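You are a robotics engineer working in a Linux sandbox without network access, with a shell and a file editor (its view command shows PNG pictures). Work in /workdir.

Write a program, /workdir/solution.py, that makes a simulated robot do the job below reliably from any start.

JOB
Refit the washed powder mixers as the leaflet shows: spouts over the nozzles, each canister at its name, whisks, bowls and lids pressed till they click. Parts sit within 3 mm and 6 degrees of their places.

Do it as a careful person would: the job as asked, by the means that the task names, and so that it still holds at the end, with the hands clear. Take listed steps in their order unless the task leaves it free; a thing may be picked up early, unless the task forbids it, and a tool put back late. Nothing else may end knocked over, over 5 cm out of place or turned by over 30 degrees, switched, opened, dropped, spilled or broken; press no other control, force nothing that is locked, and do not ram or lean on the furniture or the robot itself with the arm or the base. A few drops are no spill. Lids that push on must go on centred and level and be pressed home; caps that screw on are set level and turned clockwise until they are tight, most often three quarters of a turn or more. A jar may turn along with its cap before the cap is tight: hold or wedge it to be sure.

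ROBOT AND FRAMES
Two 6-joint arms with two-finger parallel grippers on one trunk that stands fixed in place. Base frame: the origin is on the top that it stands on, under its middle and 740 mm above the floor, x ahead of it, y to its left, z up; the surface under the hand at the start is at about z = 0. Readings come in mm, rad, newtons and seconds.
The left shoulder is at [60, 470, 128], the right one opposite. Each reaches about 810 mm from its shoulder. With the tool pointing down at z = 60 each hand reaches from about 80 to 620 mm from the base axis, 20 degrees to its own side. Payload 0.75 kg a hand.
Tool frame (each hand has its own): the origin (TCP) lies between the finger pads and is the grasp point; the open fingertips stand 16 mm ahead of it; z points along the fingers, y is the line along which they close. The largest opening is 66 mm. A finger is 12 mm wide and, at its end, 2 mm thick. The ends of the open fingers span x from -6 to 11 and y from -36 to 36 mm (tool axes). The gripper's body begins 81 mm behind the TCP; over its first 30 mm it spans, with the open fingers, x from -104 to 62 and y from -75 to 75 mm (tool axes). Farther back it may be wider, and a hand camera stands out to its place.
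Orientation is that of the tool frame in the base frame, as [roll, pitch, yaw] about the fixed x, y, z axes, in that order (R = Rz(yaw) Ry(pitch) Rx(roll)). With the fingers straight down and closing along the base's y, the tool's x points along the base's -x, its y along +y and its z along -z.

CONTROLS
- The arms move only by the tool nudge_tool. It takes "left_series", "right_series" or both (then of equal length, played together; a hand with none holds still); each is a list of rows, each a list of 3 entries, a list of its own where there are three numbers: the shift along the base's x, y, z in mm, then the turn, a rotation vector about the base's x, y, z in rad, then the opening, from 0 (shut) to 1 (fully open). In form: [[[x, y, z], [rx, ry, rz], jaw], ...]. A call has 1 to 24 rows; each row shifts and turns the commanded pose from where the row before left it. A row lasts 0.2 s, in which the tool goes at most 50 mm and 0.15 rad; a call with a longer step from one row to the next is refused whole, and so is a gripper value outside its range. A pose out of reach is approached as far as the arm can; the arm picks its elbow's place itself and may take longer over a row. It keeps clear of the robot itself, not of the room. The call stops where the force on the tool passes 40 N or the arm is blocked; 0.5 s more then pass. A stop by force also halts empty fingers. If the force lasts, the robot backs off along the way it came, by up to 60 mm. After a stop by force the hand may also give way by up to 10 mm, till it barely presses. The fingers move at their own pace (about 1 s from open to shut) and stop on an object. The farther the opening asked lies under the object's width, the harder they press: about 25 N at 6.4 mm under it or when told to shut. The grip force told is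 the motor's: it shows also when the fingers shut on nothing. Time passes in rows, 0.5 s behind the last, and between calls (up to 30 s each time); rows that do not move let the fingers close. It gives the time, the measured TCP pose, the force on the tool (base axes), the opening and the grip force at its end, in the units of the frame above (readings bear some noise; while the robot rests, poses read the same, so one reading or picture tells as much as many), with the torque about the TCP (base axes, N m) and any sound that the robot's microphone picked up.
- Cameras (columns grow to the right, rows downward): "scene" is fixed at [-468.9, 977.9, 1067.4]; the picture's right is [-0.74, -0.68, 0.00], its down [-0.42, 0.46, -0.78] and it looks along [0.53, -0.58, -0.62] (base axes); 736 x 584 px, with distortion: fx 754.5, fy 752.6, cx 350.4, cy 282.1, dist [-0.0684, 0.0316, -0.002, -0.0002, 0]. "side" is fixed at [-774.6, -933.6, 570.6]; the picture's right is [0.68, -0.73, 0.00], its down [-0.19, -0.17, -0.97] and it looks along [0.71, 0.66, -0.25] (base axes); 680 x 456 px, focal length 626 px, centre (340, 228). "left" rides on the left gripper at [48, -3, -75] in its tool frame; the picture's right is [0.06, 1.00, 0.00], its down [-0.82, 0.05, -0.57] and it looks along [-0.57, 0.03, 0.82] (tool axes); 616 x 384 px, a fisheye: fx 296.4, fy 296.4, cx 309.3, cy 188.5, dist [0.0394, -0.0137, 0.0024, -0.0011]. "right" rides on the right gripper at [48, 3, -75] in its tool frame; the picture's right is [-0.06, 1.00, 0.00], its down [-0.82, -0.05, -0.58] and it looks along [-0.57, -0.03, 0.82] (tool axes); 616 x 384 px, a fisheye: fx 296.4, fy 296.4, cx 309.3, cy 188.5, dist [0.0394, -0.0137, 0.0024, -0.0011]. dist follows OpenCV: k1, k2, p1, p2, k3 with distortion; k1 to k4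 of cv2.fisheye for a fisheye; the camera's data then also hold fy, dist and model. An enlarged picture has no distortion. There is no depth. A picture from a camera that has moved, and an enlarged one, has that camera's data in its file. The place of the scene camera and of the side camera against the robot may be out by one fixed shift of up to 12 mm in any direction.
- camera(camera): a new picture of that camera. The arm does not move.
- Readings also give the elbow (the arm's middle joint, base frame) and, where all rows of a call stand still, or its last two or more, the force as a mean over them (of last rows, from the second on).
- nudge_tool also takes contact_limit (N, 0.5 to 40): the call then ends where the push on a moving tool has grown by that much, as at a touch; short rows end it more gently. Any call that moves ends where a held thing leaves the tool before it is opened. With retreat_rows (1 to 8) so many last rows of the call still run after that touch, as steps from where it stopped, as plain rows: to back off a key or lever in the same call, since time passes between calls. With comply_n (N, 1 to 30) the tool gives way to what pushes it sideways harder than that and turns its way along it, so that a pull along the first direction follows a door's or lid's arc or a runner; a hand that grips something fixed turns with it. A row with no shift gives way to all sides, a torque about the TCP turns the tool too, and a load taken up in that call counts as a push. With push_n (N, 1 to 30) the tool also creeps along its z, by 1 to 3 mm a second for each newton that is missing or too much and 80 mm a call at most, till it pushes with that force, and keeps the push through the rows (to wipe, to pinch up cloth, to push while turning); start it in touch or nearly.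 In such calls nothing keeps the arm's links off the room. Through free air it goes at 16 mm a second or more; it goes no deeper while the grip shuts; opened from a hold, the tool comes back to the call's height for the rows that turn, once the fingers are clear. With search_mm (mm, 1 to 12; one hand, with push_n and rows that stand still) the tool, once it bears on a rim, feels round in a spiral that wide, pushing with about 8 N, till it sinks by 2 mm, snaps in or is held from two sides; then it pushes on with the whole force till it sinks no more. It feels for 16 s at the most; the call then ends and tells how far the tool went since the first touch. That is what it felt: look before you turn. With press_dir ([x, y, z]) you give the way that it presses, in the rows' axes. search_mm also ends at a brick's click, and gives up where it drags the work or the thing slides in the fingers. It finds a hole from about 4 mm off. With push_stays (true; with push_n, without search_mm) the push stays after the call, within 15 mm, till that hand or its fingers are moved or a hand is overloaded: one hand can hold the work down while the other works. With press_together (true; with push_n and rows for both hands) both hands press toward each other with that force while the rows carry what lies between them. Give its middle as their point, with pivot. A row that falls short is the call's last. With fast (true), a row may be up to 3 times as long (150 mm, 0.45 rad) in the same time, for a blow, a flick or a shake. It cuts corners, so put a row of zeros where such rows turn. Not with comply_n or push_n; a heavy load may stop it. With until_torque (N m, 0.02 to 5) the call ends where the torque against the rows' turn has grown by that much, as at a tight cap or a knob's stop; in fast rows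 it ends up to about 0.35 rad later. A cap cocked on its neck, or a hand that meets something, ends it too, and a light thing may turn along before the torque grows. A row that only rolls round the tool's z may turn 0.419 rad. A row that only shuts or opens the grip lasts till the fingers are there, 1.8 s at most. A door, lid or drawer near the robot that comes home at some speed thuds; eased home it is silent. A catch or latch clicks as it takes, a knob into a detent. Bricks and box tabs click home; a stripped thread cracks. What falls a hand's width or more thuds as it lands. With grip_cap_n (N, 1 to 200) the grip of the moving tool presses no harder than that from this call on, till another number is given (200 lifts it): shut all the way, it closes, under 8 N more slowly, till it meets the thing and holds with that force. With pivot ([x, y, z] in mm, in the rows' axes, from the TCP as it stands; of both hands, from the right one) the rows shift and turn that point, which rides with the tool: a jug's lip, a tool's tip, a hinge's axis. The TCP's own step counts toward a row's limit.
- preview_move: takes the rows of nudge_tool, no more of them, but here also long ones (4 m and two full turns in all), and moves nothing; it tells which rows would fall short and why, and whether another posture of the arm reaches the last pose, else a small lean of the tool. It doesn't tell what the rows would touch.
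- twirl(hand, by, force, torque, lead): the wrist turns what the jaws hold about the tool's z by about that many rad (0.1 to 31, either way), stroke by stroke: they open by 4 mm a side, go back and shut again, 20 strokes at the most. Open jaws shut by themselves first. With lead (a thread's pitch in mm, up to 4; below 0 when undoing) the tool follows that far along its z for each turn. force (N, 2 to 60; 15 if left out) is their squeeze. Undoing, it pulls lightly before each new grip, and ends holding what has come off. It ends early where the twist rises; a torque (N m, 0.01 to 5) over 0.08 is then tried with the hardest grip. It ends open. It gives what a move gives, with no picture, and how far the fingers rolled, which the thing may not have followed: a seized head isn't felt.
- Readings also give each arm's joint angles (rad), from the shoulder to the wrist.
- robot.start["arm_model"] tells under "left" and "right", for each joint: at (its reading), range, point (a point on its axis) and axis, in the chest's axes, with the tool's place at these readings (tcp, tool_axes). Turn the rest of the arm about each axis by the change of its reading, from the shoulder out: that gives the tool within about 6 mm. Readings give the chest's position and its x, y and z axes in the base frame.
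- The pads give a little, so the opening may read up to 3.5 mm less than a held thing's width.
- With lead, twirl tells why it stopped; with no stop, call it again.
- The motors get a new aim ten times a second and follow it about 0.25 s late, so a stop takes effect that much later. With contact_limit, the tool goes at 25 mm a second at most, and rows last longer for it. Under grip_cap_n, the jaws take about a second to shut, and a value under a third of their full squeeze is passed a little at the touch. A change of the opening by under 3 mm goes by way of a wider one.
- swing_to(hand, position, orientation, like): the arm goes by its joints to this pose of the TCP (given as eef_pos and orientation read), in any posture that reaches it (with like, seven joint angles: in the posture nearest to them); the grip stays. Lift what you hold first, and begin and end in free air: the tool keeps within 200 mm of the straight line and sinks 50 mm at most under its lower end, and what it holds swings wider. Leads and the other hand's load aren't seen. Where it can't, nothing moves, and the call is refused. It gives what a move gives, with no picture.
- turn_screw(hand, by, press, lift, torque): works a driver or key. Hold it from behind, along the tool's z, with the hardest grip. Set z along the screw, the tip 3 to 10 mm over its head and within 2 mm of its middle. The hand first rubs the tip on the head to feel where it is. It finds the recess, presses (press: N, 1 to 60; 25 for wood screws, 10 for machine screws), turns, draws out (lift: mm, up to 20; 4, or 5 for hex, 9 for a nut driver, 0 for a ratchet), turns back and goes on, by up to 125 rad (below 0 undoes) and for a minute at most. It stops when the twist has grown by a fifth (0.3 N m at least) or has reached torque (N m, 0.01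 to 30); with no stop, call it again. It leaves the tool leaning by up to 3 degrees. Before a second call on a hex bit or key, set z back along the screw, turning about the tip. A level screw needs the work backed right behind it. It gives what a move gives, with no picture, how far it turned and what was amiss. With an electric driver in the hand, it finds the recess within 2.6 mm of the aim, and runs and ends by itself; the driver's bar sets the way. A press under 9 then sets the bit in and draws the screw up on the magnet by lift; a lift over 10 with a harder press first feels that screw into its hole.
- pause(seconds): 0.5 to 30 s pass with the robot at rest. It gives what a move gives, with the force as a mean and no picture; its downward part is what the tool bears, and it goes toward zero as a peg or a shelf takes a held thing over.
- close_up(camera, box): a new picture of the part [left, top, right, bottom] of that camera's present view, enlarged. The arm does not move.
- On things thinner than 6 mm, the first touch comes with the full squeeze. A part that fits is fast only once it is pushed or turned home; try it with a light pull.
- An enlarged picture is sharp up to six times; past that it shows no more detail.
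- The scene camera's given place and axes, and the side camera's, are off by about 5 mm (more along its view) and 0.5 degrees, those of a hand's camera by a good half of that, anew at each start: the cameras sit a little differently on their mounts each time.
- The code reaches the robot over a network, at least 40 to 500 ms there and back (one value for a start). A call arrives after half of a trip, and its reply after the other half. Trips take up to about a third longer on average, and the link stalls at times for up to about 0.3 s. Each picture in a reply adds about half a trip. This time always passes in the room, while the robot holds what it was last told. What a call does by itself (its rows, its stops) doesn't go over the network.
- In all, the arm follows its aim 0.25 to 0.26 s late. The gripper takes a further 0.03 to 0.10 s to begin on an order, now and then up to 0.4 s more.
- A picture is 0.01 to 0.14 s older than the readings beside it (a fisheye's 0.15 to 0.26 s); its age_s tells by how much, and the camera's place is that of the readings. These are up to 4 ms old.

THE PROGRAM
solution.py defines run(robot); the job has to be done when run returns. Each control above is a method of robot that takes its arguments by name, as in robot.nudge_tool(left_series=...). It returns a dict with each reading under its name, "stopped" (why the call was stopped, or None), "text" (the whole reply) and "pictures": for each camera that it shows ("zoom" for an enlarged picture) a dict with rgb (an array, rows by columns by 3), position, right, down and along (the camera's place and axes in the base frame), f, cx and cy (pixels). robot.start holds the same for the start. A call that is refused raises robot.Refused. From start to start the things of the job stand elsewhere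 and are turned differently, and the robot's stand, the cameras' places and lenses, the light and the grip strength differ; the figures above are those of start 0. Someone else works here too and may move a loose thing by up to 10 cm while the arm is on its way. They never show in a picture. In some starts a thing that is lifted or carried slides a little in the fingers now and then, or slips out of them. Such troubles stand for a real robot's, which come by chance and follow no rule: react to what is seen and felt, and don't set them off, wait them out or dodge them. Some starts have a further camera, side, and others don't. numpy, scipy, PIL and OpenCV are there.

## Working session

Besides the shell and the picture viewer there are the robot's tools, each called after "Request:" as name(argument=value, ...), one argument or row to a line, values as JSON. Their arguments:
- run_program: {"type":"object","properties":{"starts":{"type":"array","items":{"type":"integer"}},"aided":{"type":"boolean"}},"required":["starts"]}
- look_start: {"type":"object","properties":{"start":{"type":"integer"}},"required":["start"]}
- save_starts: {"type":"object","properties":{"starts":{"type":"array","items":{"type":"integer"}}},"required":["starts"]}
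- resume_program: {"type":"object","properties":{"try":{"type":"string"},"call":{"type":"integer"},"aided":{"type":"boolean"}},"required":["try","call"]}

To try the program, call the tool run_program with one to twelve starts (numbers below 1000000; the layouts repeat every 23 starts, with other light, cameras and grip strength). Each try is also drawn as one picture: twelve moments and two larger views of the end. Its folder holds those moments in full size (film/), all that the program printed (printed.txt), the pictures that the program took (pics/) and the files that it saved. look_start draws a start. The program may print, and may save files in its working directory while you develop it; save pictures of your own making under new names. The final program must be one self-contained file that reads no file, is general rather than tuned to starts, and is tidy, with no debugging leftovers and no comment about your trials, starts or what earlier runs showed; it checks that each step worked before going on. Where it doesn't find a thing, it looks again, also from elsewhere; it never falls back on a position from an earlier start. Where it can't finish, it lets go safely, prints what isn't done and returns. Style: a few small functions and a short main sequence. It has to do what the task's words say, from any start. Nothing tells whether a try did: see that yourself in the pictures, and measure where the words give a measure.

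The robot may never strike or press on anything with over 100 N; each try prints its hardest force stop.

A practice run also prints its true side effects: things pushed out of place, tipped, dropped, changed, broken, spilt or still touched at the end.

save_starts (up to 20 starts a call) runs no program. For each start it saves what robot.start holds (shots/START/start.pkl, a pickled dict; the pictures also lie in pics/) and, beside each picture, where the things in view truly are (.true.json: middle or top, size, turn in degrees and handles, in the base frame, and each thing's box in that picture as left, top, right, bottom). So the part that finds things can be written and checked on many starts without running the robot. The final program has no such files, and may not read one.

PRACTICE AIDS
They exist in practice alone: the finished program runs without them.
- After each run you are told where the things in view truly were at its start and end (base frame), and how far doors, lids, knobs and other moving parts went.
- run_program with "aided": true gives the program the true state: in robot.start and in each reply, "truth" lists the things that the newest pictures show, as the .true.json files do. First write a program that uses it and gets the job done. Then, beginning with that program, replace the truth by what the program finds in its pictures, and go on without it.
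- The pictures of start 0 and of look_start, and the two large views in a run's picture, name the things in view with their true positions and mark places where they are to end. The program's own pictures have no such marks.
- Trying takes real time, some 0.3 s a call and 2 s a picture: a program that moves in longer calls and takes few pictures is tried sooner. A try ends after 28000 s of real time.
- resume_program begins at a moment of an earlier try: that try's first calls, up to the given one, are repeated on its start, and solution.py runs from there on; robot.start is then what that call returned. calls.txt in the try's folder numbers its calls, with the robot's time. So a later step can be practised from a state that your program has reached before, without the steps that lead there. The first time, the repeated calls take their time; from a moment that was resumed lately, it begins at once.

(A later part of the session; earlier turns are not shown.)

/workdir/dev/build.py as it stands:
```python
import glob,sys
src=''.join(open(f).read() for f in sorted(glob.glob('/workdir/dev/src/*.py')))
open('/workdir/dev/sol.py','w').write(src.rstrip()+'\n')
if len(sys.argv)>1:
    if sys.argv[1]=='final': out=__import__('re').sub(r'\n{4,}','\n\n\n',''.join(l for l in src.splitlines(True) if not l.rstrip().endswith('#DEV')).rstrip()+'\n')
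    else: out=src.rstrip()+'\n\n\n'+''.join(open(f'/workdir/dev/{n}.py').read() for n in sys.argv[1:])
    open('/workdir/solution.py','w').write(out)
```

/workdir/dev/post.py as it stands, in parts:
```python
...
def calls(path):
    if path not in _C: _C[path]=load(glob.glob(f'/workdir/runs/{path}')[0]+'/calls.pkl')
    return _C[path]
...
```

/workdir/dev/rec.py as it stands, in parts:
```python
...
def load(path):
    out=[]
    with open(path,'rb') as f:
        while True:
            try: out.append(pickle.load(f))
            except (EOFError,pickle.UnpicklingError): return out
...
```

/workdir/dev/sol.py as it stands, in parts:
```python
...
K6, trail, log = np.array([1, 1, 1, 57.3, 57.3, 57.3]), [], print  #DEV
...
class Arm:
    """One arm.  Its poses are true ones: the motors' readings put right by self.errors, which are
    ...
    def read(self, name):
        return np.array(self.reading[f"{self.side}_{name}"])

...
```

View /workdir/pics/a.png

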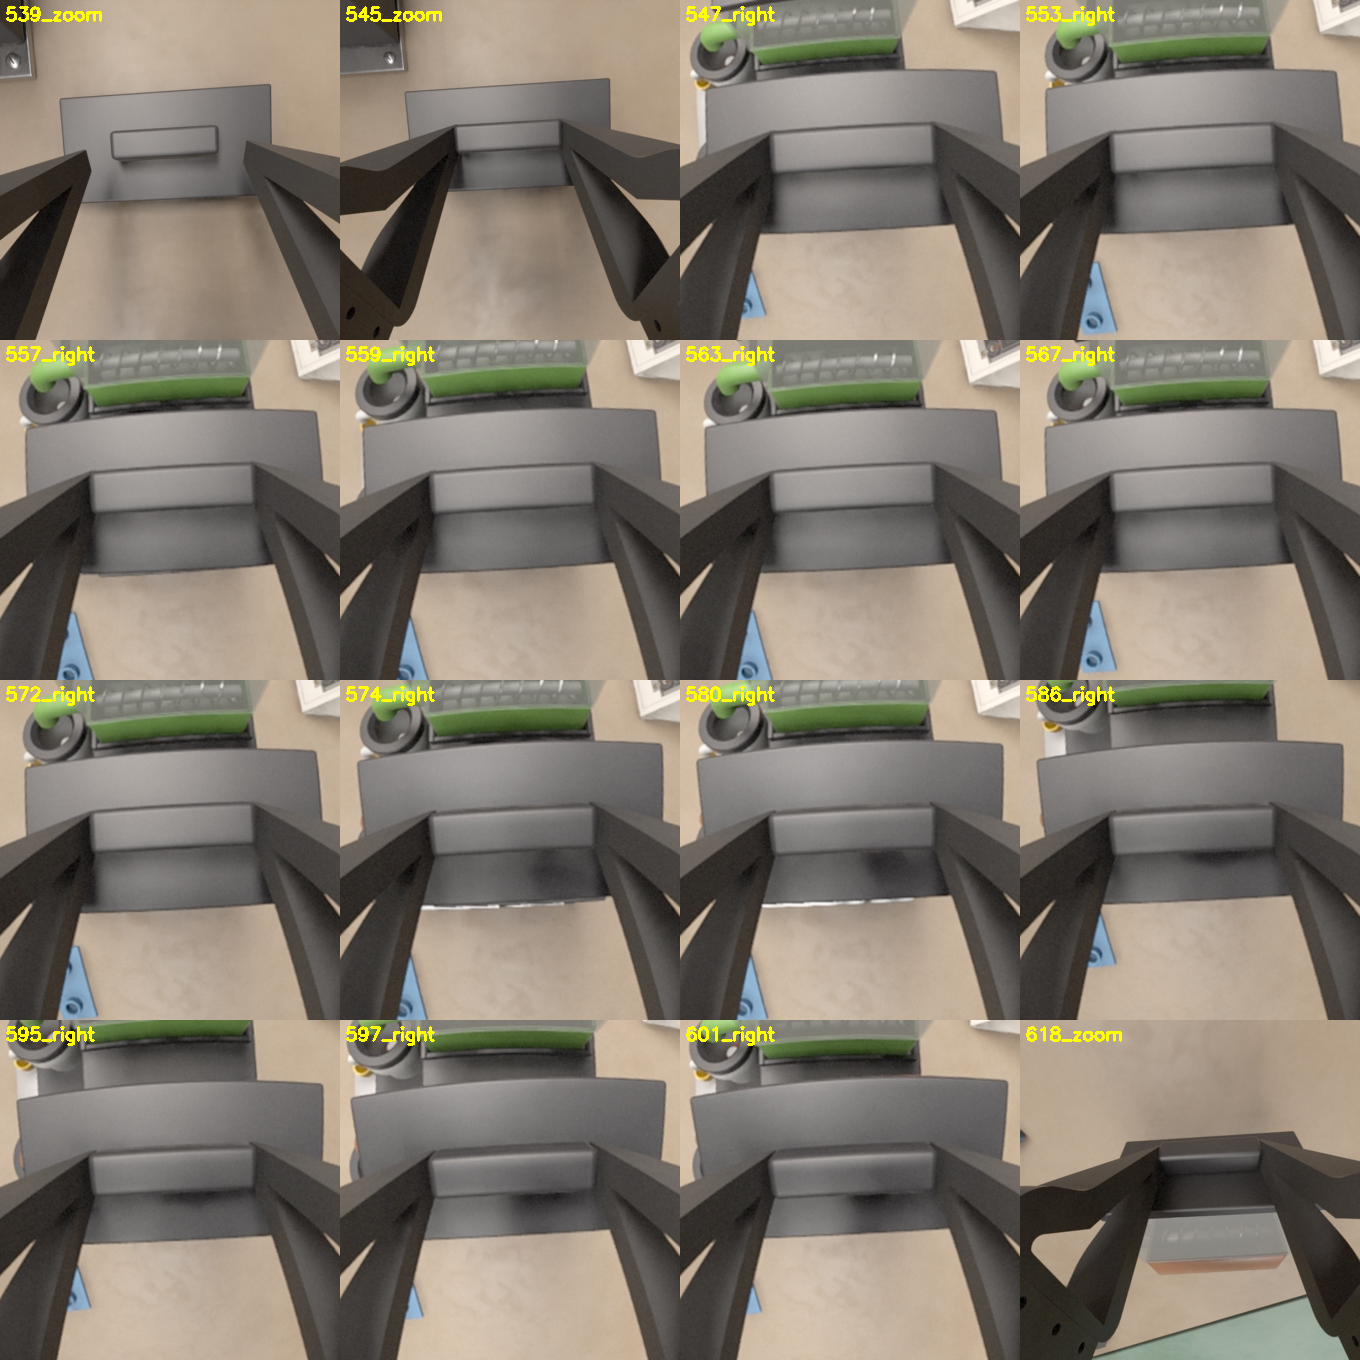

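```bash
cd /workdir; sed -n 60,147p dev/src/e_arm.py; grep -rho "'heard': '[^']*'\|heard[^,]*" runs/030_start12*/log.txt | sort | uniq -c | head; python3 - <<'EOF'
import sys,glob,collections; sys.path.insert(0,'dev')
from rec import load
C=collections.Counter()
for p in sorted(glob.glob('runs/030_start1*/calls.pkl'))[:6]:
    for name,kw,r in load(p):
        if r.get('heard'): C[(r['heard'],'search' if 'search_mm' in kw else 'push%d'%kw['push_n'] if 'push_n' in kw else 'move')]+=1
print(C)
EOF
```

```text
        self.mount, self.mount_support = self.stated_mount, 0.0
        self.errors, self.fix, self.lead = np.zeros(18), np.eye(4), np.zeros(6)
        self.jaw, self.load, self.shunned = 1.0, None, []

    def read(self, name):
        return np.array(self.reading[f"{self.side}_{name}"])

    def read_pose(self):
        return pose(Rotation.from_euler("xyz", self.read("orientation")).as_matrix(), self.read("eef_pos"))

    def joints(self):
        return joint_angles(self.read_pose(), self.shoulder)

    def slack(self, q):
        return self.errors[:6] + self.errors[6:12] * weight_torques(q)

    def tool_at(self, q):
        return linkage(q + self.slack(q), self.shoulder)[0] @ moved(np.eye(4), self.errors[12:])

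    def tool(self):
        """Where the tool is; self.fix is what the last look at the machine added to the model."""
        return self.fix @ self.tool_at(self.joints())

    def true_joints(self):
        return self.joints() + wrap(joint_angles(self.tool(), self.shoulder) - self.joints())

    def joints_for(self, T):
        q = joint_angles(inv(self.fix) @ T @ inv(moved(np.eye(4), self.errors[12:])), self.shoulder)
        return q - self.slack(q - self.errors[:6])

    def play(self, steps, **options):
        """Send steps of the tool (as for moved) and tell why they were stopped, if they were."""
        rows = [[s[:3].tolist(), s[3:].tolist(), float(self.jaw)] for s in np.reshape(steps, (-1, 6))]
        for i in range(0, len(rows), 24):
            try:
                self.reading = self.robot.nudge_tool(**{f"{self.side}_series": rows[i:i + 24]}, **options)
            except self.robot.Refused as refusal:
                raise Trouble(f"a move was refused: {refusal}")
            stopped = self.reading["stopped"] or next((self.reading[key] for key in self.reading if "out of reach" in key), None)
            log('    STOP', self.robot.n, stopped[:110]) if stopped and 'it sank' not in stopped else None  #DEV
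            log('    HEARD', self.robot.n, self.reading['heard']) if self.reading.get('heard') else None  #DEV
            if stopped:
                return stopped

    def steer(self, path, **options):
        """Move the joints' aims as along a path of joint angles, and keep track of how far they lead the joints."""
        for step in np.diff(path, axis=0):
            self.lead = np.clip(self.lead + step, -STICTION, STICTION)
        T = linkage(path, self.shoulder)[0]
        steps = [offset(b, a) for a, b in zip(T, T[1:])]
        shares = [int(max(norm(step[:3]) / 49, norm(step[3:]) / 0.148)) + 1 for step in steps]
        return self.play([step / n for step, n in zip(steps, shares) for _ in range(n)] + [STILL], **options)

    def follow(self, waypoints, pace):
        """Go by the joints through closely set waypoints, easing in and out."""
        path = np.vstack([self.joints(), waypoints])
        T = linkage(path, self.shoulder)[0]
        turns = Rotation.from_matrix(T[1:, :3, :3] @ np.swapaxes(T[:-1, :3, :3], 1, 2)).magnitude()
        effort = np.r_[0, np.cumsum(np.maximum(norm(np.diff(T[:, :3, 3], axis=0), axis=1) / 44, turns / 0.135) / pace)]
        speed = np.r_[0.2, 0.6, np.ones(max(0, int(effort[-1]) - 1)), 0.7, 0.4, 0.2, 0.08, 0.03]
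        marks = np.r_[0, np.cumsum(speed)] * effort[-1] / speed.sum()
        return self.steer(np.stack([np.interp(marks, effort, column) for column in path.T], 1))

    def slide(self, T, pace=1.0, **options):
        """Go straight to T: first the aims take up the joints' friction, then the joints ease along."""
        start, here = self.joints(), self.tool()
        step = offset(T, here)
        t = np.linspace(0, 1, int(4 + 1.2 * np.sqrt(norm(step[:3]) + 200 * norm(step[3:])) / pace))
        line = np.array([self.joints_for(moved(here, share * step)) for share in t * t * (3 - 2 * t)])
        line -= line[0]
        way = np.sign(line[-1]) * (np.abs(line[-1]) > 0.0012)
        take_up = way * STICTION - np.abs(way) * self.lead
        stopped = self.steer(start + np.vstack([STILL, 0.45 * take_up, 0.8 * take_up, take_up + np.abs(way) * line[1:]]), **options)
        stuck = (way != 0) & ((self.joints() - start) * way < np.minimum(0.0025, np.abs(line[-1]) / 2))
        self.lead[stuck] *= 0.75
        return stopped

    def swivelled(self, goal, point):
        """The tool turned by the wrist's joints, the finest ones, so that it heads as at the goal and a point of it
        lies plumb over its place there."""
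        T = self.tool()
        T = T @ flat(0, 0, 0, offset(goal, T)[5] / min(T[2, 2], -0.5))
        wrist = T[:3, 3] - HAND * T[:3, 2]
        reach = apply(T, point) - wrist
        wanted = np.r_[(apply(goal, point) - wrist)[:2], 0]
        wanted[2] = -np.sqrt(max(0, reach @ reach - wanted @ wanted))
        return pose(rot(np.cross(unit(reach), unit(wanted))), wrist) @ shifted(T, -wrist)

Counter({('snap', 'push5'): 15, ('snap', 'push13'): 14, ('snap', 'search'): 4, ('snap', 'push20'): 3})
```

```bash
cd /workdir; cat > dev/x_guard.py <<'EOF'
exec(open('/workdir/dev/x_run.py').read())
_play=Arm.play
def play(self,*a,**k):
    if self.robot.n>570: raise RuntimeError('guard')
    return _play(self,*a,**k)
Arm.play=play
EOF
python3 dev/build.py x_guard
```

```text
(no output)
```

Request:
run_program(
  starts=[195],
)

```text
start 195: the program ran to its end; ended at 1081 s after 478 calls; force stops 0; side effects: none; picture: runs/042_start195/film.png
truly, at the start (base frame, mm): bowl seal middle [194.0, 10.0, 5.0], turned -2.0 degrees; drink nozzle middle [142.0, -196.0, 17.0], turned -90.0 degrees; steam trap middle [330.0, 203.0, 10.0], turned 112.0 degrees; matcha canister middle [294.0, -445.0, 50.0], turned -145.0 degrees; bowl seal middle [179.0, 84.0, 5.0], turned 106.0 degrees; drink nozzle middle [267.0, -265.0, 25.0], turned -17.0 degrees; steam trap middle [503.0, 372.0, 10.0], turned 177.0 degrees; cocoa canister middle [306.0, 426.0, 50.0], turned -23.0 degrees; whisk wheel middle [169.0, -85.0, 13.0], turned 9.0 degrees; mixer bowl middle [375.0, -157.0, 31.0], turned -157.0 degrees; canister lid middle [609.0, -144.0, 14.0], turned 89.0 degrees; whisk wheel middle [419.0, 322.0, 13.0], turned -137.0 degrees; mixer bowl middle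 [388.0, -296.0, 31.0], turned -115.0 degrees; canister lid middle [501.0, 214.0, 14.0], turned -6.0 degrees; nozzle stand middle [264.0, -216.0, 11.0], turned -83.0 degrees
truly, at the end (base frame, mm): bowl seal middle [315.0, -54.0, 60.0], turned -56.0 degrees; drink nozzle middle [262.0, 55.0, 31.0], turned 178.0 degrees; steam trap middle [315.0, -54.0, 119.0], turned 153.0 degrees; matcha canister middle [390.0, 55.0, 190.0], turned -90.0 degrees; bowl seal middle [315.0, 55.0, 60.0], turned 180.0 degrees; drink nozzle middle [263.0, -54.0, 31.0], turned 114.0 degrees; steam trap middle [315.0, 56.0, 119.0], turned -176.0 degrees; cocoa canister middle [390.0, -55.0, 190.0], turned -90.0 degrees; whisk wheel middle [316.0, -55.0, 79.0], turned -66.0 degrees; mixer bowl middle [301.0, 55.0, 86.0], turned -90.0 degrees; canister lid middle [417.0, -55.0, 247.0], turned 90.0 degrees; whisk wheel middle [315.0, 55.0, 78.0], turned -111.0 degrees; mixer bowl middle [301.0, -55.0, 86.0], turned -90.0 degrees; canister lid middle [417.0, 55.0, 247.0], turned 90.0 degrees; nozzle stand middle [264.0, -216.0, 11.0], turned -83.0 degrees
```

```bash
cd /workdir; tail -1 runs/042_start195/log.txt; python3 - <<'EOF'
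import glob,re,collections
R=collections.defaultdict(list)
for p in sorted(glob.glob('runs/0[234]*/log.txt')):
    if p[5:8]<'025': continue
    for blk in open(p).read().split('TAKE ')[1:]:
        h=blk.split('\n')[0]
        if h.startswith('lid') and 'direct True' in h:
            w=re.search(r'width ([\d.]+)',h)[1]; lean=int(re.search(r'lean (\d+)',h)[1])
            R[w].append((p[5:8]+p[14:].split('/')[0],lean,blk.count('   over'),blk.count('   search'),re.findall(r'   push \[(.*?)\]',blk)[:1],re.findall(r'held \d+ sup ([\d.]+)',blk)))
for w,v in R.items():
    print(w,len(v),'attempts',collections.Counter(x[2] for x in v),'searches',collections.Counter(x[3] for x in v),'leans',collections.Counter(x[1] for x in v))
for x in R['50.0']: print(x[:5], ' '.join(x[5]))
EOF
grep -n "TAKE lid" -A22 runs/042_start195/log.txt | tail -28 | cut -c1-150
```

```text
END real 1714 cpu 124 calls 478
13.2 66 attempts Counter({1: 53, 0: 6, 2: 6, 3: 1}) searches Counter({0: 60, 1: 6}) leans Counter({40: 29, 20: 20, 30: 13, 50: 4})
50.0 27 attempts Counter({1: 20, 2: 5, 0: 2}) searches Counter({0: 25, 1: 1, 2: 1}) leans Counter({30: 19, 40: 8})
('02562', 40, 1, 0, ['-0.1 -0.5 -0.5 0.6 -0.7 -0.2']) 0.89 0.87 0.87
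('02567', 30, 0, 0, []) 0.93 0.97
('02567', 30, 1, 0, ['0.7 0.6 2.5 1.7 -0.9 0.0']) 0.96 0.91 0.91 0.90
('02568', 30, 1, 0, ['0.2 -0.8 0.9 1.0 -0.2 -0.3']) 0.94 0.87 0.87 0.87
('028104', 40, 1, 0, ['0.4 -1.8 -0.4 1.2 -0.8 -0.2']) 0.86 0.89 0.91
('028105', 30, 1, 0, ['-0.4 -0.5 2.0 1.2 -1.0 -0.3']) 0.92 0.88 0.88 0.88
('028107', 30, 1, 0, ['1.4 -0.7 1.9 -1.0 -0.7 -0.1']) 0.93 0.92 0.92 0.90
('028108', 40, 1, 1, ['-0.4 2.3 5.5 1.9 -0.8 -0.1']) 0.91 0.87 0.89 0.94
('028109', 30, 1, 0, ['-0.9 0.3 3.6 -1.5 -1.0 0.1']) 0.97 0.89 0.91 0.86
('028112', 30, 0, 0, []) 
('028112', 30, 1, 0, ['-0.5 -0.4 0.4 0.8 -0.7 0.3']) 0.84 0.76 0.76
('028114', 30, 2, 2, ['-3.9 -0.7 6.1 0.7 0.2 -0.0']) 0.93 0.90 0.90 0.90 0.89 0.91 0.85 0.93
('028115', 40, 1, 0, ['-0.4 -1.6 0.2 0.9 -0.3 -0.0']) 0.84 0.87 0.88
('029117', 30, 1, 0, ['1.3 0.0 3.4 0.5 0.1 0.3']) 0.97 0.90 0.90 0.88
('029119', 40, 1, 0, []) 0.88 0.94 0.89
('029122', 30, 1, 0, ['-1.6 -0.1 1.9 1.1 -1.1 0.3']) 0.95 0.89 0.90 0.89
('029125', 30, 2, 0, ['1.1 -1.6 6.9 -1.9 -1.2 0.2']) 0.97 0.89 0.90 0.84 0.84 0.89 0.89
('029126', 30, 1, 0, ['-1.1 -0.2 2.5 0.9 -0.7 -0.4']) 0.92 0.91 0.91 0.90
('029127', 40, 1, 0, ['-0.9 -0.7 -0.1 1.7 -0.3 0.1']) 0.90 0.92 0.88 0.90
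('030128', 30, 2, 0, ['1.6 1.5 5.8 1.6 -0.7 -0.5']) 0.92 0.89 0.90 0.91 0.91 0.89 0.91
('030130', 30, 2, 0, ['-1.0 -2.4 -1.8 -1.9 -0.9 0.1']) 0.90 0.90 0.90 0.84 0.84 0.91 0.86
('030131', 40, 1, 0, []) 0.90 0.85 0.87
('030132', 30, 1, 0, ['0.6 0.4 2.2 -1.2 -0.7 0.1']) 0.96 0.89 0.90 0.89
('030135', 30, 2, 0, ['-0.3 1.8 6.6 1.3 -1.0 0.1']) 0.91 0.89 0.91 0.91 0.91 0.91 0.89
('030137', 30, 1, 0, ['0.6 0.1 3.1 1.3 -0.7 0.2']) 0.90 0.92 0.92 0.91
('030138', 40, 1, 0, []) 0.87 0.91 0.89
('042195', 30, 1, 0, ['0.3 0.0 4.1 1.1 -1.0 0.3']) 0.91 0.91 0.91 0.90
380-  mach sup 0.67 690 [-0.4 -0.4 -0.2 -0.1 0.0 -0.1]
381-  held 433 sup 0.95 138 [-0.0 -0.1 0.0 -0.0 0.1 -0.1] 2 gap 13.0
382-  mach sup 0.74 594 [0.9 -0.1 -0.2 0.1 0.1 0.1]
383-  settle 2.1,1.4/0.3 1.8,1.6/0.4 0.6,4.5/0.7 2.1,3.2/0.7 1.8,-3.3/0.5 2.2,-0.0/0.3
--
393:TAKE lid right call 448 cost 3.2 lean 30 width 50.0 direct True
394-  see lid 452 sup 0.88 273 [2.1 0.9 0.4 0.2 0.1 -0.2]
395-  settle 27.7,-27.5/2.6 1.6,0.8/0.3
396-  see lid 454 sup 0.93 205 [0.1 -0.3 0.3 0.1 0.1 0.1]
397-  settle 11.3,-19.9/0.3 2.0,-1.8/0.7 1.4,0.2/0.4
398-  gap 51.0 21.7 [1.2 -0.5 0.2 0.2 0.1 -0.7]
399-  held 459 sup 0.91 191 [0.1 -1.4 0.9 -1.6 1.0 0.2] 2 gap 51.0
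400-  turn cost 0.2
401-  way 9 gap 15 room 0.20
402-  held 461 sup 0.91 191 [-0.3 -0.0 -0.4 -0.2 -0.8 0.1] 2 gap 51.0
403-  mach sup 0.61 829 [-0.4 -0.4 -0.5 -0.2 -0.2 -0.1]
404-  settle 14.2,-20.3/2.4 0.4,0.7/0.5
405-  held 463 sup 0.91 190 [-0.2 -0.0 -0.0 -0.1 -0.4 -0.1] 2 gap 51.0
406-  mach sup 0.60 702 [-0.5 0.1 2.3 -0.2 -0.4 0.1]
407-  settle 0.4,-7.0/1.2 0.8,4.3/0.4 1.4,-4.9/0.2 0.9,2.0/0.2 0.1,3.6/0.5 1.1,-1.7/0.5
408-   over [-1.1 -0.4 12.0 -0.0 -0.2 0.5] F [-1.0 0.1 -3.1] gap 51.0
409-   down [0.3 -0.0 4.4 0.5 -0.4 0.3] F [5.1 3.7 5.0] gap 51.0
410-   push [0.3 0.0 4.1 1.1 -1.0 0.3] F [5.5 4.4 6.7] gap 51.0
411-  held 471 sup 0.90 190 [-0.1 -0.0 0.1 -0.2 -0.1 -0.1] 2 gap 51.0
412-  mach sup 0.65 878 [-0.6 0.1 -0.9 0.0 -0.0 -0.2]
413-   miss [-0.4 0.1 3.3 1.0 -1.2 0.0]
414-    HEARD 472 snap
415-   open [3.4 -0.6 2.5 2.7 -2.2 -0.5] F [3.2 2.9 5.7] gap 65.5
```

```bash
cd /workdir; cat runs/0[234]*/log.txt | grep HEARD | awk '{$1="";$2="";print}' | sort | uniq -c | sort -rn | head; python3 - <<'EOF'
import glob,re,collections
n=0; prev=collections.Counter()
for p in sorted(glob.glob('runs/0[234]*/log.txt')):
    if p[5:8]<'025': continue
    L=open(p).read().split('\n'); kind=None
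    for i,l in enumerate(L):
        if l.startswith('TAKE'): kind=l.split()[1]
        if 'HEARD' in l and 'snap' in l:
            nxt=[x.split()[0] for x in L[i+1:i+4] if x.strip() and 'STOP' not in x][:1]
            prev[(kind,*nxt)]+=1
            if nxt and nxt[0] not in('open','down'): print('LATE',p[5:-8],kind,l.strip(),'->',L[i+1][:90])
        if l.startswith('   miss') and kind in('lid','bowl','whisk') and 'snap' not in L[i+1]+L[i+2]:
            s=[x for x in L[i+1:i+8] if 'settle' in x][:1]
            print(p[5:-8],kind,l.strip(),'->',s and s[0][:60])
print(prev)
EOF
```

```text
    332   snap
      4   thud
      2   pop
LATE 025_start47 whisk HEARD 105 snap ->    push13 [-0.9 -0.4 2.4 0.1 1.7 -0.3] F [-2.2 0.6 14.8] gap 11.8
LATE 025_start47 whisk HEARD 148 snap ->    push13 [-0.9 0.5 1.0 1.0 -0.5 0.4] F [-3.6 -2.8 15.3] gap 12.2
LATE 025_start47 bowl HEARD 218 snap ->    push [0.4 0.7 -0.9 0.5 -0.3 -0.0] F [0.3 1.3 12.1] gap 57.1
LATE 025_start47 lid HEARD 380 snap ->    push [0.6 1.0 -0.7 -1.4 -0.9 -0.3] F [3.4 -6.2 5.2] gap 13.0
LATE 025_start47 lid HEARD 418 snap ->    push [0.1 -1.4 0.1 0.9 -1.2 0.4] F [4.3 4.9 6.2] gap 13.1
LATE 025_start52 whisk HEARD 104 snap ->    push13 [-0.2 -0.1 1.3 0.2 2.8 -0.5] F [-4.4 2.8 15.1] gap 12.2
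LATE 025_start52 whisk HEARD 126 snap ->    push13 [-1.0 0.5 1.7 1.2 2.0 0.4] F [-0.5 0.8 14.2] gap 12.2
LATE 025_start52 bowl HEARD 246 snap ->    push [0.2 -0.0 -0.0 0.2 -0.6 -0.5] F [-1.7 -1.5 10.7] gap 56.3
LATE 025_start54 whisk HEARD 128 snap ->    push20 [-1.1 -0.2 1.9 -0.6 3.4 -0.5] F [-4.6 5.0 20.8] gap 11.9
LATE 025_start54 whisk HEARD 154 snap ->    push13 [-0.8 -0.5 1.8 -0.6 0.8 -0.3] F [-1.1 0.6 13.8] gap 12.2
LATE 025_start54 bowl HEARD 281 snap ->    push [0.2 0.2 -0.5 0.1 -0.4 0.2] F [0.3 0.1 10.9] gap 57.0
LATE 025_start54 bowl HEARD 322 snap ->    push [0.5 -0.3 -1.1 -0.1 -0.9 -0.5] F [1.6 -0.3 3.9] gap 57.0
LATE 025_start54 lid HEARD 490 snap ->    push [0.2 -0.5 -0.1 -0.5 -1.4 -0.7] F [2.1 -4.4 5.9] gap 13.0
LATE 025_start54 lid HEARD 533 snap ->    push [0.3 -1.3 -0.0 1.0 -1.1 0.2] F [2.4 7.1 7.4] gap 13.0
LATE 025_start55 whisk HEARD 115 snap ->    push13 [-0.4 -0.0 0.4 0.7 -0.3 0.3] F [-0.3 3.3 16.6] gap 11.9
LATE 025_start55 whisk HEARD 139 snap ->    push13 [0.1 0.1 1.0 1.1 0.4 -0.4] F [-2.1 -1.0 15.6] gap 12.2
LATE 025_start55 bowl HEARD 212 snap ->    push [-0.3 0.5 -0.7 0.5 -0.1 -0.0] F [0.3 -1.1 2.6] gap 57.0
LATE 025_start55 bowl HEARD 238 snap ->    push [-0.1 0.2 0.4 0.8 -0.2 0.0] F [1.3 6.9 5.6] gap 56.2
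LATE 025_start55 lid HEARD 406 snap ->    push [0.5 1.3 -0.1 -1.2 -0.6 0.1] F [1.2 -7.1 6.2] gap 12.7
LATE 025_start55 lid HEARD 433 snap ->    push [1.1 -2.8 -2.0 1.1 -0.9 -0.1] F [1.7 6.4 5.8] gap 13.0
LATE 025_start58 whisk HEARD 110 snap ->    push13 [-0.3 -0.2 0.2 -0.6 0.9 0.3] F [-0.4 0.4 13.8] gap 12.2
LATE 025_start58 whisk HEARD 136 snap ->    push13 [0.7 -0.2 -0.6 0.1 -2.6 -0.1] F [-2.7 3.7 16.2] gap 12.2
LATE 025_start58 bowl HEARD 208 snap ->    push [-0.3 0.3 -0.8 0.1 -0.5 0.2] F [1.5 4.4 8.5] gap 57.0
LATE 025_start58 bowl HEARD 231 snap ->    push [0.3 1.2 0.2 1.3 -0.6 0.3] F [1.7 5.5 3.5] gap 56.6
LATE 025_start58 lid HEARD 372 snap ->    push [-0.1 0.5 0.3 -0.9 -1.0 -0.3] F [5.5 -6.0 6.9] gap 12.9
LATE 025_start59 whisk HEARD 104 snap ->    push13 [-0.3 -0.0 -0.8 -0.2 0.2 0.1] F [-1.6 0.9 15.1] gap 12.1
LATE 025_start59 whisk HEARD 147 snap ->    push13 [-0.7 -0.2 1.5 0.0 -0.0 -0.2] F [-2.1 5.7 17.0] gap 11.5
LATE 025_start59 bowl HEARD 218 snap ->    push [0.1 1.0 -0.7 0.5 -0.6 0.1] F [1.6 2.9 4.9] gap 57.0
LATE 025_start60 whisk HEARD 97 snap ->    push13 [-1.9 -0.3 2.0 -1.9 3.6 -0.2] F [-1.6 -4.0 14.8] gap 12.0
LATE 025_start60 whisk HEARD 139 snap ->    push13 [-0.9 -0.3 2.0 -1.4 0.2 -0.4] F [-1.1 1.1 13.6] gap 12.0
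LATE 025_start60 bowl HEARD 210 snap ->    push [-0.2 0.5 -0.8 0.3 -0.2 -0.1] F [0.6 1.5 3.9] gap 56.9
LATE 025_start60 bowl HEARD 247 snap ->    push [-0.1 -0.9 -1.0 -0.8 -0.3 -0.2] F [-2.8 0.3 3.7] gap 56.9
LATE 025_start60 lid HEARD 403 snap ->    search [0.2 1.7 5.9 -1.4 -1.1 -0.1] F [-0.4 0.4 2.7] gap 13.0
LATE 025_start60 lid HEARD 454 snap ->    push13 [0.9 -0.9 -0.6 1.8 -3.7 0.5] F [1.9 4.7 13.3] gap 13.1
LATE 025_start62 whisk HEARD 92 snap ->    push13 [-0.7 -0.6 1.6 -0.6 0.2 -0.2] F [-2.8 3.0 14.0] gap 12.2
LATE 025_start62 whisk HEARD 116 snap ->    push13 [-0.6 -0.1 -0.4 -1.0 3.1 -0.7] F [0.4 -0.3 12.8] gap 12.2
LATE 025_start62 bowl HEARD 212 snap ->    push [-0.8 0.1 -0.0 0.3 0.1 -0.0] F [-3.3 -2.7 4.4] gap 56.3
LATE 025_start62 bowl HEARD 252 snap ->    push [-0.3 0.2 -0.5 0.2 -0.0 0.0] F [-3.1 2.1 3.1] gap 57.0
LATE 025_start62 lid HEARD 409 snap ->    push [0.8 0.3 0.3 -1.1 -1.2 -0.5] F [5.0 -5.9 7.1] gap 13.0
LATE 025_start62 lid HEARD 434 snap ->    push [-0.1 -0.5 -0.5 0.6 -0.7 -0.2] F [6.0 3.0 5.9] gap 51.0
LATE 025_start65 whisk HEARD 92 snap ->    push13 [-0.8 0.4 1.5 0.8 1.1 -0.1] F [-3.5 -1.9 14.8] gap 11.8
LATE 025_start65 whisk HEARD 125 snap ->    push13 [0.5 -0.2 -0.9 -1.1 -1.7 -0.7] F [-0.6 0.8 14.4] gap 12.0
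LATE 025_start65 bowl HEARD 208 snap ->    push [0.8 0.6 -1.5 0.3 -0.9 0.1] F [-1.4 -3.0 4.0] gap 57.1
LATE 025_start65 bowl HEARD 234 snap ->    push [0.2 0.0 0.4 0.2 -0.3 0.1] F [-0.6 2.2 4.3] gap 56.3
LATE 025_start67 whisk HEARD 101 snap ->    push13 [-0.9 0.3 2.5 0.1 1.0 0.3] F [-2.6 -2.6 14.2] gap 11.5
LATE 025_start67 whisk HEARD 146 snap ->    push20 [-1.8 -0.7 -1.4 -1.0 3.9 -0.2] F [-2.8 3.2 22.1] gap 12.0
LATE 025_start67 bowl HEARD 226 snap ->    push [0.1 0.9 -1.2 0.8 -0.8 0.2] F [0.6 0.8 4.2] gap 57.0
LATE 025_start67 bowl HEARD 298 snap ->    push [-0.1 0.3 0.3 -0.1 -0.4 0.0] F [-1.0 4.1 2.5] gap 56.0
LATE 025_start67 lid HEARD 458 snap ->    search [-0.3 -1.3 -0.0 -1.6 -1.6 -0.4] F [1.4 -3.4 5.7] gap 13.0
LATE 025_start67 lid HEARD 556 snap ->    push13 [1.1 1.3 1.7 2.8 -1.4 -0.4] F [5.6 5.0 12.2] gap 51.0
LATE 025_start68 whisk HEARD 121 snap ->    push13 [-0.7 -0.1 0.5 -1.0 1.5 -0.2] F [-3.2 7.2 9.8] gap 12.2
LATE 025_start68 whisk HEARD 146 snap ->    push13 [0.6 -0.1 0.0 -0.2 -0.3 0.5] F [-1.7 3.0 15.0] gap 12.2
LATE 025_start68 bowl HEARD 229 snap ->    push13 [-0.5 0.6 -1.4 0.7 0.8 -0.2] F [0.4 -0.2 15.7] gap 57.2
LATE 025_start68 bowl HEARD 252 snap ->    push [0.2 0.6 0.1 0.7 -0.3 0.1] F [0.1 2.2 4.4] gap 56.2
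LATE 025_start68 lid HEARD 398 snap ->    push [0.5 0.5 1.2 -0.9 -1.0 -0.1] F [4.2 -5.3 6.7] gap 13.0
LATE 025_start68 lid HEARD 506 snap ->    push13 [0.4 0.1 -0.3 2.8 -1.2 -0.7] F [4.4 5.0 11.7] gap 51.1
LATE 025_start72 whisk HEARD 117 snap ->    push13 [0.6 -0.2 1.1 -1.2 1.1 -0.2] F [-3.4 4.3 15.5] gap 12.2
LATE 025_start72 whisk HEARD 141 snap ->    push13 [0.3 -0.3 0.3 0.8 -0.1 0.1] F [-2.1 2.4 15.7] gap 12.2
LATE 025_start72 bowl HEARD 218 snap ->    push [0.7 0.8 -0.7 0.5 -0.5 0.2] F [2.6 1.9 5.7] gap 57.0
LATE 025_start72 bowl HEARD 263 snap ->    push13 [-1.3 0.7 -1.9 1.1 1.5 1.1] F [-1.5 2.8 13.8] gap 57.0
LATE 025_start72 lid HEARD 446 snap ->    push [1.1 0.1 -0.7 -1.0 -0.5 0.1] F [2.2 -6.9 7.0] gap 13.0
LATE 025_start72 lid HEARD 473 snap ->    search [1.2 -0.2 -1.2 2.5 -3.1 -0.4] F [-1.0 0.3 1.9] gap 13.0
LATE 028_start104 whisk HEARD 95 snap ->    search [-1.3 -0.3 2.9 -1.0 0.6 0.3] F [-0.7 1.0 -1.2] gap 12.0
LATE 028_start104 whisk HEARD 120 snap ->    push13 [0.3 0.4 1.4 -0.6 -1.0 -0.1] F [-5.0 2.8 16.7] gap 12.0
LATE 028_start104 bowl HEARD 222 snap ->    push [0.1 0.2 -1.5 0.1 -0.2 0.0] F [0.6 5.0 6.5] gap 56.4
LATE 028_start104 bowl HEARD 252 snap ->    push [0.8 1.0 -1.2 0.9 -0.8 1.1] F [1.7 5.0 4.8] gap 56.4
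LATE 028_start104 lid HEARD 413 snap ->    push [1.2 0.3 -0.5 -0.9 -0.8 -0.2] F [2.3 -6.1 6.6] gap 13.0
LATE 028_start104 lid HEARD 449 snap ->    push [0.4 -1.8 -0.4 1.2 -0.8 -0.2] F [6.1 4.7 5.1] gap 51.0
LATE 028_start105 whisk HEARD 98 snap ->    push13 [-0.6 -0.6 0.2 -1.6 1.4 0.8] F [-1.9 0.3 15.4] gap 12.2
LATE 028_start105 whisk HEARD 141 snap ->    push28 [-1.4 -0.5 -2.4 -0.7 5.5 -0.7] F [-5.3 9.2 31.2] gap 12.2
LATE 028_start105 bowl HEARD 222 snap ->    push20 [-2.1 -0.2 -1.3 -0.5 1.9 -0.8] F [-1.9 -2.1 20.7] gap 57.0
LATE 028_start105 bowl HEARD 267 snap ->    push13 [0.1 0.4 -1.2 0.2 -0.2 0.5] F [-0.8 2.2 16.9] gap 57.4
LATE 028_start105 lid HEARD 429 snap ->    push [0.3 -0.3 1.2 -0.8 -0.5 -0.3] F [2.0 -5.6 7.7] gap 12.9
LATE 028_start105 lid HEARD 451 snap ->    push13 [-0.4 0.6 -0.3 2.7 -1.6 -0.5] F [4.4 5.2 13.0] gap 51.1
LATE 028_start106 whisk HEARD 90 snap ->    push13 [-0.5 -0.2 1.2 0.3 0.6 -0.1] F [-3.7 3.1 16.1] gap 12.2
LATE 028_start106 whisk HEARD 130 snap ->    push13 [-1.2 0.5 1.2 0.6 1.1 0.4] F [-2.3 -1.2 14.2] gap 12.2
LATE 028_start106 bowl HEARD 199 snap ->    push [0.2 0.2 -1.0 0.6 -0.1 -0.0] F [-1.5 1.2 6.7] gap 56.5
LATE 028_start106 bowl HEARD 235 snap ->    push [0.0 -0.1 -1.4 -0.4 -0.1 -0.1] F [-0.7 -3.9 5.3] gap 56.5
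LATE 028_start106 lid HEARD 381 snap ->    push13 [1.3 1.7 1.1 -2.2 -1.7 -0.7] F [2.5 -3.4 12.9] gap 13.0
LATE 028_start106 lid HEARD 410 snap ->    push [0.5 -1.3 -0.3 0.7 -1.3 -0.3] F [3.5 6.4 6.5] gap 13.0
LATE 028_start107 whisk HEARD 100 snap ->    push13 [-1.1 -0.5 0.9 -0.6 -0.2 0.1] F [-2.5 0.6 14.9] gap 11.9
LATE 028_start107 whisk HEARD 130 snap ->    push13 [0.8 -0.8 0.6 -3.4 -5.4 0.5] F [-2.0 -0.1 13.5] gap 11.9
LATE 028_start107 bowl HEARD 216 snap ->    push [1.2 0.4 -1.1 0.0 -1.1 0.1] F [-0.2 -1.5 2.5] gap 57.1
LATE 028_start107 bowl HEARD 242 snap ->    push [0.3 0.2 -0.6 -0.3 -0.3 0.2] F [0.0 -1.6 4.1] gap 57.1
LATE 028_start107 lid HEARD 395 snap ->    push13 [1.9 -0.6 -0.1 2.0 -1.8 -0.1] F [3.5 5.0 13.6] gap 13.3
LATE 028_start107 lid HEARD 423 snap ->    push13 [0.6 -0.6 0.7 -1.0 -1.0 0.2] F [1.2 1.5 12.5] gap 51.0
LATE 028_start108 whisk HEARD 107 snap ->    push13 [1.7 -0.1 1.3 -0.9 0.0 -0.3] F [-2.4 3.4 15.9] gap 12.2
LATE 028_start108 whisk HEARD 132 snap ->    push13 [0.8 0.4 2.5 -0.4 -2.4 0.4] F [-0.1 1.8 14.4] gap 12.2
LATE 028_start108 bowl HEARD 239 snap ->    push [0.0 0.1 0.8 -0.2 -0.6 0.2] F [0.7 -1.0 5.2] gap 56.5
LATE 028_start108 bowl HEARD 278 snap ->    push [0.7 0.9 -1.1 0.4 -0.3 0.5] F [-2.3 -5.9 5.3] gap 56.3
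LATE 028_start108 lid HEARD 455 snap ->    push [-0.6 1.7 -0.2 -0.9 -0.6 -0.3] F [3.9 -4.8 8.6] gap 13.0
LATE 028_start108 lid HEARD 482 snap ->    search [-0.1 -4.8 0.9 3.4 -1.2 -0.2] F [3.3 1.1 2.1] gap 51.0
LATE 028_start109 whisk HEARD 91 snap ->    search [-1.6 -0.1 2.3 -1.5 5.6 0.3] F [0.5 -1.0 0.0] gap 12.1
LATE 028_start109 whisk HEARD 119 snap ->    push13 [-0.2 -0.6 -1.5 0.4 2.0 -0.5] F [-0.1 -1.3 11.5] gap 12.1
LATE 028_start109 bowl HEARD 209 snap ->    push [-0.0 -0.2 -0.9 -0.2 -0.1 -0.0] F [0.1 -0.1 5.0] gap 56.9
LATE 028_start109 bowl HEARD 233 snap ->    push [0.5 0.3 -1.6 -0.1 -0.6 0.0] F [-1.6 -3.6 5.1] gap 56.6
LATE 028_start109 lid HEARD 390 snap ->    search [4.1 3.2 -2.7 2.0 -1.3 0.2] F [-1.1 -1.1 0.3] gap 13.3
LATE 028_start109 lid HEARD 413 snap ->    push13 [-0.7 -0.7 1.0 -4.2 -0.9 -0.1] F [3.1 -3.5 12.3] gap 51.1
LATE 028_start110 whisk HEARD 132 snap ->    search [-2.8 1.0 1.2 -0.7 4.3 0.1] F [1.6 -1.3 1.2] gap 12.0
LATE 028_start110 whisk HEARD 159 snap ->    search [-1.3 0.2 2.3 -0.5 3.5 -1.0] F [1.4 2.1 2.2] gap 12.0
LATE 028_start110 bowl HEARD 248 snap ->    push20 [-1.0 1.0 -3.6 1.7 0.9 0.7] F [-4.8 -3.3 19.3] gap 56.2
LATE 028_start110 bowl HEARD 271 snap ->    push [0.9 0.4 -1.6 0.3 -0.7 0.2] F [-1.1 -3.8 5.9] gap 57.0
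LATE 028_start110 lid HEARD 433 snap ->    push [1.0 -0.1 -1.8 -1.1 -0.8 -0.5] F [2.2 -6.0 6.9] gap 13.0
LATE 028_start110 lid HEARD 462 snap ->    search [0.6 -1.3 -0.7 1.4 -1.2 0.2] F [-0.6 -0.3 1.0] gap 13.0
LATE 028_start111 whisk HEARD 129 snap ->    push13 [-0.1 0.5 1.3 0.8 1.1 -0.1] F [-3.2 -3.6 13.9] gap 11.6
LATE 028_start111 whisk HEARD 154 snap ->    search [-1.0 0.7 1.7 -0.5 0.8 -1.5] F [1.1 -1.5 1.2] gap 12.0
LATE 028_start111 bowl HEARD 234 snap ->    push [0.9 0.3 -0.8 0.4 -0.5 -0.1] F [0.5 1.0 5.1] gap 57.0
LATE 028_start111 bowl HEARD 263 snap ->    push28 [9.3 2.2 -25.1 2.1 -0.3 -0.5] F [0.1 -1.6 10.0] gap 53.3
LATE 028_start112 whisk HEARD 93 snap ->    push13 [-0.7 -0.3 1.3 0.4 -2.2 0.7] F [-3.1 2.8 17.0] gap 12.2
LATE 028_start112 whisk HEARD 120 snap ->    push13 [0.0 0.4 1.1 -1.3 -1.7 0.2] F [-1.2 -0.6 14.5] gap 12.2
LATE 028_start112 bowl HEARD 203 snap ->    push [0.8 0.9 -1.4 0.8 -0.7 0.9] F [-2.4 0.2 9.1] gap 56.5
LATE 028_start112 bowl HEARD 225 snap ->    push [0.2 0.2 -0.6 0.2 -0.6 0.4] F [2.2 7.6 4.7] gap 56.6
LATE 028_start112 lid HEARD 370 snap ->    push13 [2.5 2.2 1.3 -1.7 -2.0 -0.3] F [1.8 -4.7 14.0] gap 13.1
LATE 028_start112 lid HEARD 414 snap ->    push [-0.5 -0.4 0.4 0.8 -0.7 0.3] F [7.1 6.0 7.6] gap 51.0
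LATE 028_start113 whisk HEARD 103 snap ->    push13 [-0.9 0.5 1.7 0.9 -1.1 0.3] F [-3.0 -6.5 11.4] gap 11.5
LATE 028_start114 whisk HEARD 100 snap ->    push20 [-1.3 -0.2 -0.5 -0.8 2.1 0.1] F [-2.1 5.7 18.4] gap 12.2
LATE 028_start114 whisk HEARD 123 snap ->    push13 [0.7 0.1 1.4 -1.8 -0.8 0.7] F [-2.7 3.2 17.6] gap 11.8
LATE 028_start114 bowl HEARD 197 snap ->    push13 [-2.9 1.2 -1.9 1.1 3.1 1.4] F [1.3 0.8 15.5] gap 57.4
LATE 028_start114 bowl HEARD 221 snap ->    push [0.4 0.6 -1.4 0.5 -0.4 0.0] F [-2.1 -2.8 8.2] gap 56.2
LATE 028_start114 lid HEARD 407 snap ->    push [-0.1 0.0 1.0 -1.0 -0.7 -0.1] F [4.4 -5.8 7.5] gap 12.9
LATE 028_start114 lid HEARD 511 snap ->    push [0.6 -1.0 -1.7 1.0 -0.9 -0.2] F [3.2 8.2 7.5] gap 12.9
LATE 028_start115 whisk HEARD 113 snap ->    push20 [0.2 -0.3 -1.9 0.4 -0.3 -0.4] F [-8.4 6.9 19.1] gap 12.3
LATE 028_start115 whisk HEARD 140 snap ->    push13 [-1.1 -0.2 1.9 -0.5 0.4 -0.2] F [-2.4 0.9 13.3] gap 12.1
LATE 028_start115 bowl HEARD 242 snap ->    push [-0.1 0.7 -1.1 1.0 0.1 0.4] F [0.0 4.6 7.4] gap 56.5
LATE 028_start115 bowl HEARD 281 snap ->    push [0.1 -0.5 -0.8 -0.5 -0.0 0.1] F [-1.1 0.4 4.0] gap 57.1
LATE 028_start115 lid HEARD 418 snap ->    push [0.5 0.4 -0.0 -0.9 -0.4 0.1] F [3.1 -5.9 6.2] gap 12.9
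LATE 028_start115 lid HEARD 459 snap ->    push [-0.4 -1.6 0.2 0.9 -0.3 -0.0] F [5.1 3.8 5.6] gap 51.0
029_start118 bowl miss [0.5 -1.8 6.7 -0.7 0.1 -0.5] ->   settle 8.7,-5.7/1.7 0.9,-0.9/0.1
LATE 029_start119 bowl HEARD 247 snap ->     HEARD 249 pop
029_start122 whisk miss [-0.5 0.3 5.5 1.5 1.2 -0.6] ->   settle 4.8,-4.0/8.7 2.1,-2.9/0.6 1.6,-2.7/0.7 0.8,-2.8/0.5
029_start122 whisk miss [-0.7 0.3 6.1 5.9 5.6 -1.2] ->   settle 15.3,-10.3/14.0 2.6,-5.6/0.6 1.9,-1.3/0.6 1.6,-0.6/
029_start122 whisk miss [-0.6 -1.4 2.9 -0.2 1.0 -0.3] ->   settle 4.7,-1.4/1.5 0.8,-1.4/0.3
029_start122 whisk miss [0.6 -3.9 1.4 -4.6 -5.9 -1.1] ->   settle 4.1,-33.8/9.0 2.3,-4.8/0.8 1.9,-4.4/0.8 1.8,-4.1/0.
030_start130 lid miss [-0.5 -3.7 -1.6 -1.7 -0.5 0.3] ->   settle 4.0,-6.5/2.1 1.1,-0.9/0.3
030_start134 whisk miss [-0.5 -0.2 6.2 0.5 0.7 -0.4] ->   settle 1.2,1.3/1.8 0.3,-3.6/0.5 0.6,-0.7/0.2
030_start135 whisk miss [-0.3 0.0 4.6 -3.0 2.3 -2.9] ->   settle 3.9,-4.6/5.4 1.3,-1.1/0.4
030_start136 whisk miss [0.1 -0.2 6.0 3.9 7.2 -0.5] ->   settle 1.8,-4.9/5.4 0.6,-1.6/0.3
Counter({('whisk', 'open'): 46, ('lid', 'open'): 46, ('bowl', 'open'): 43, ('whisk', 'push13'): 37, ('bowl', 'push'): 36, ('lid', 'push'): 22, ('lid', 'push13'): 9, ('lid', 'search'): 6, ('whisk', 'search'): 5, ('whisk', 'push20'): 4, ('bowl', 'push13'): 4, ('bowl', 'down'): 3, ('bowl', 'push20'): 2, ('steam', 'open'): 2, ('whisk', 'push28'): 1, ('bowl', 'push28'): 1, ('bowl', 'HEARD'): 1})
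```

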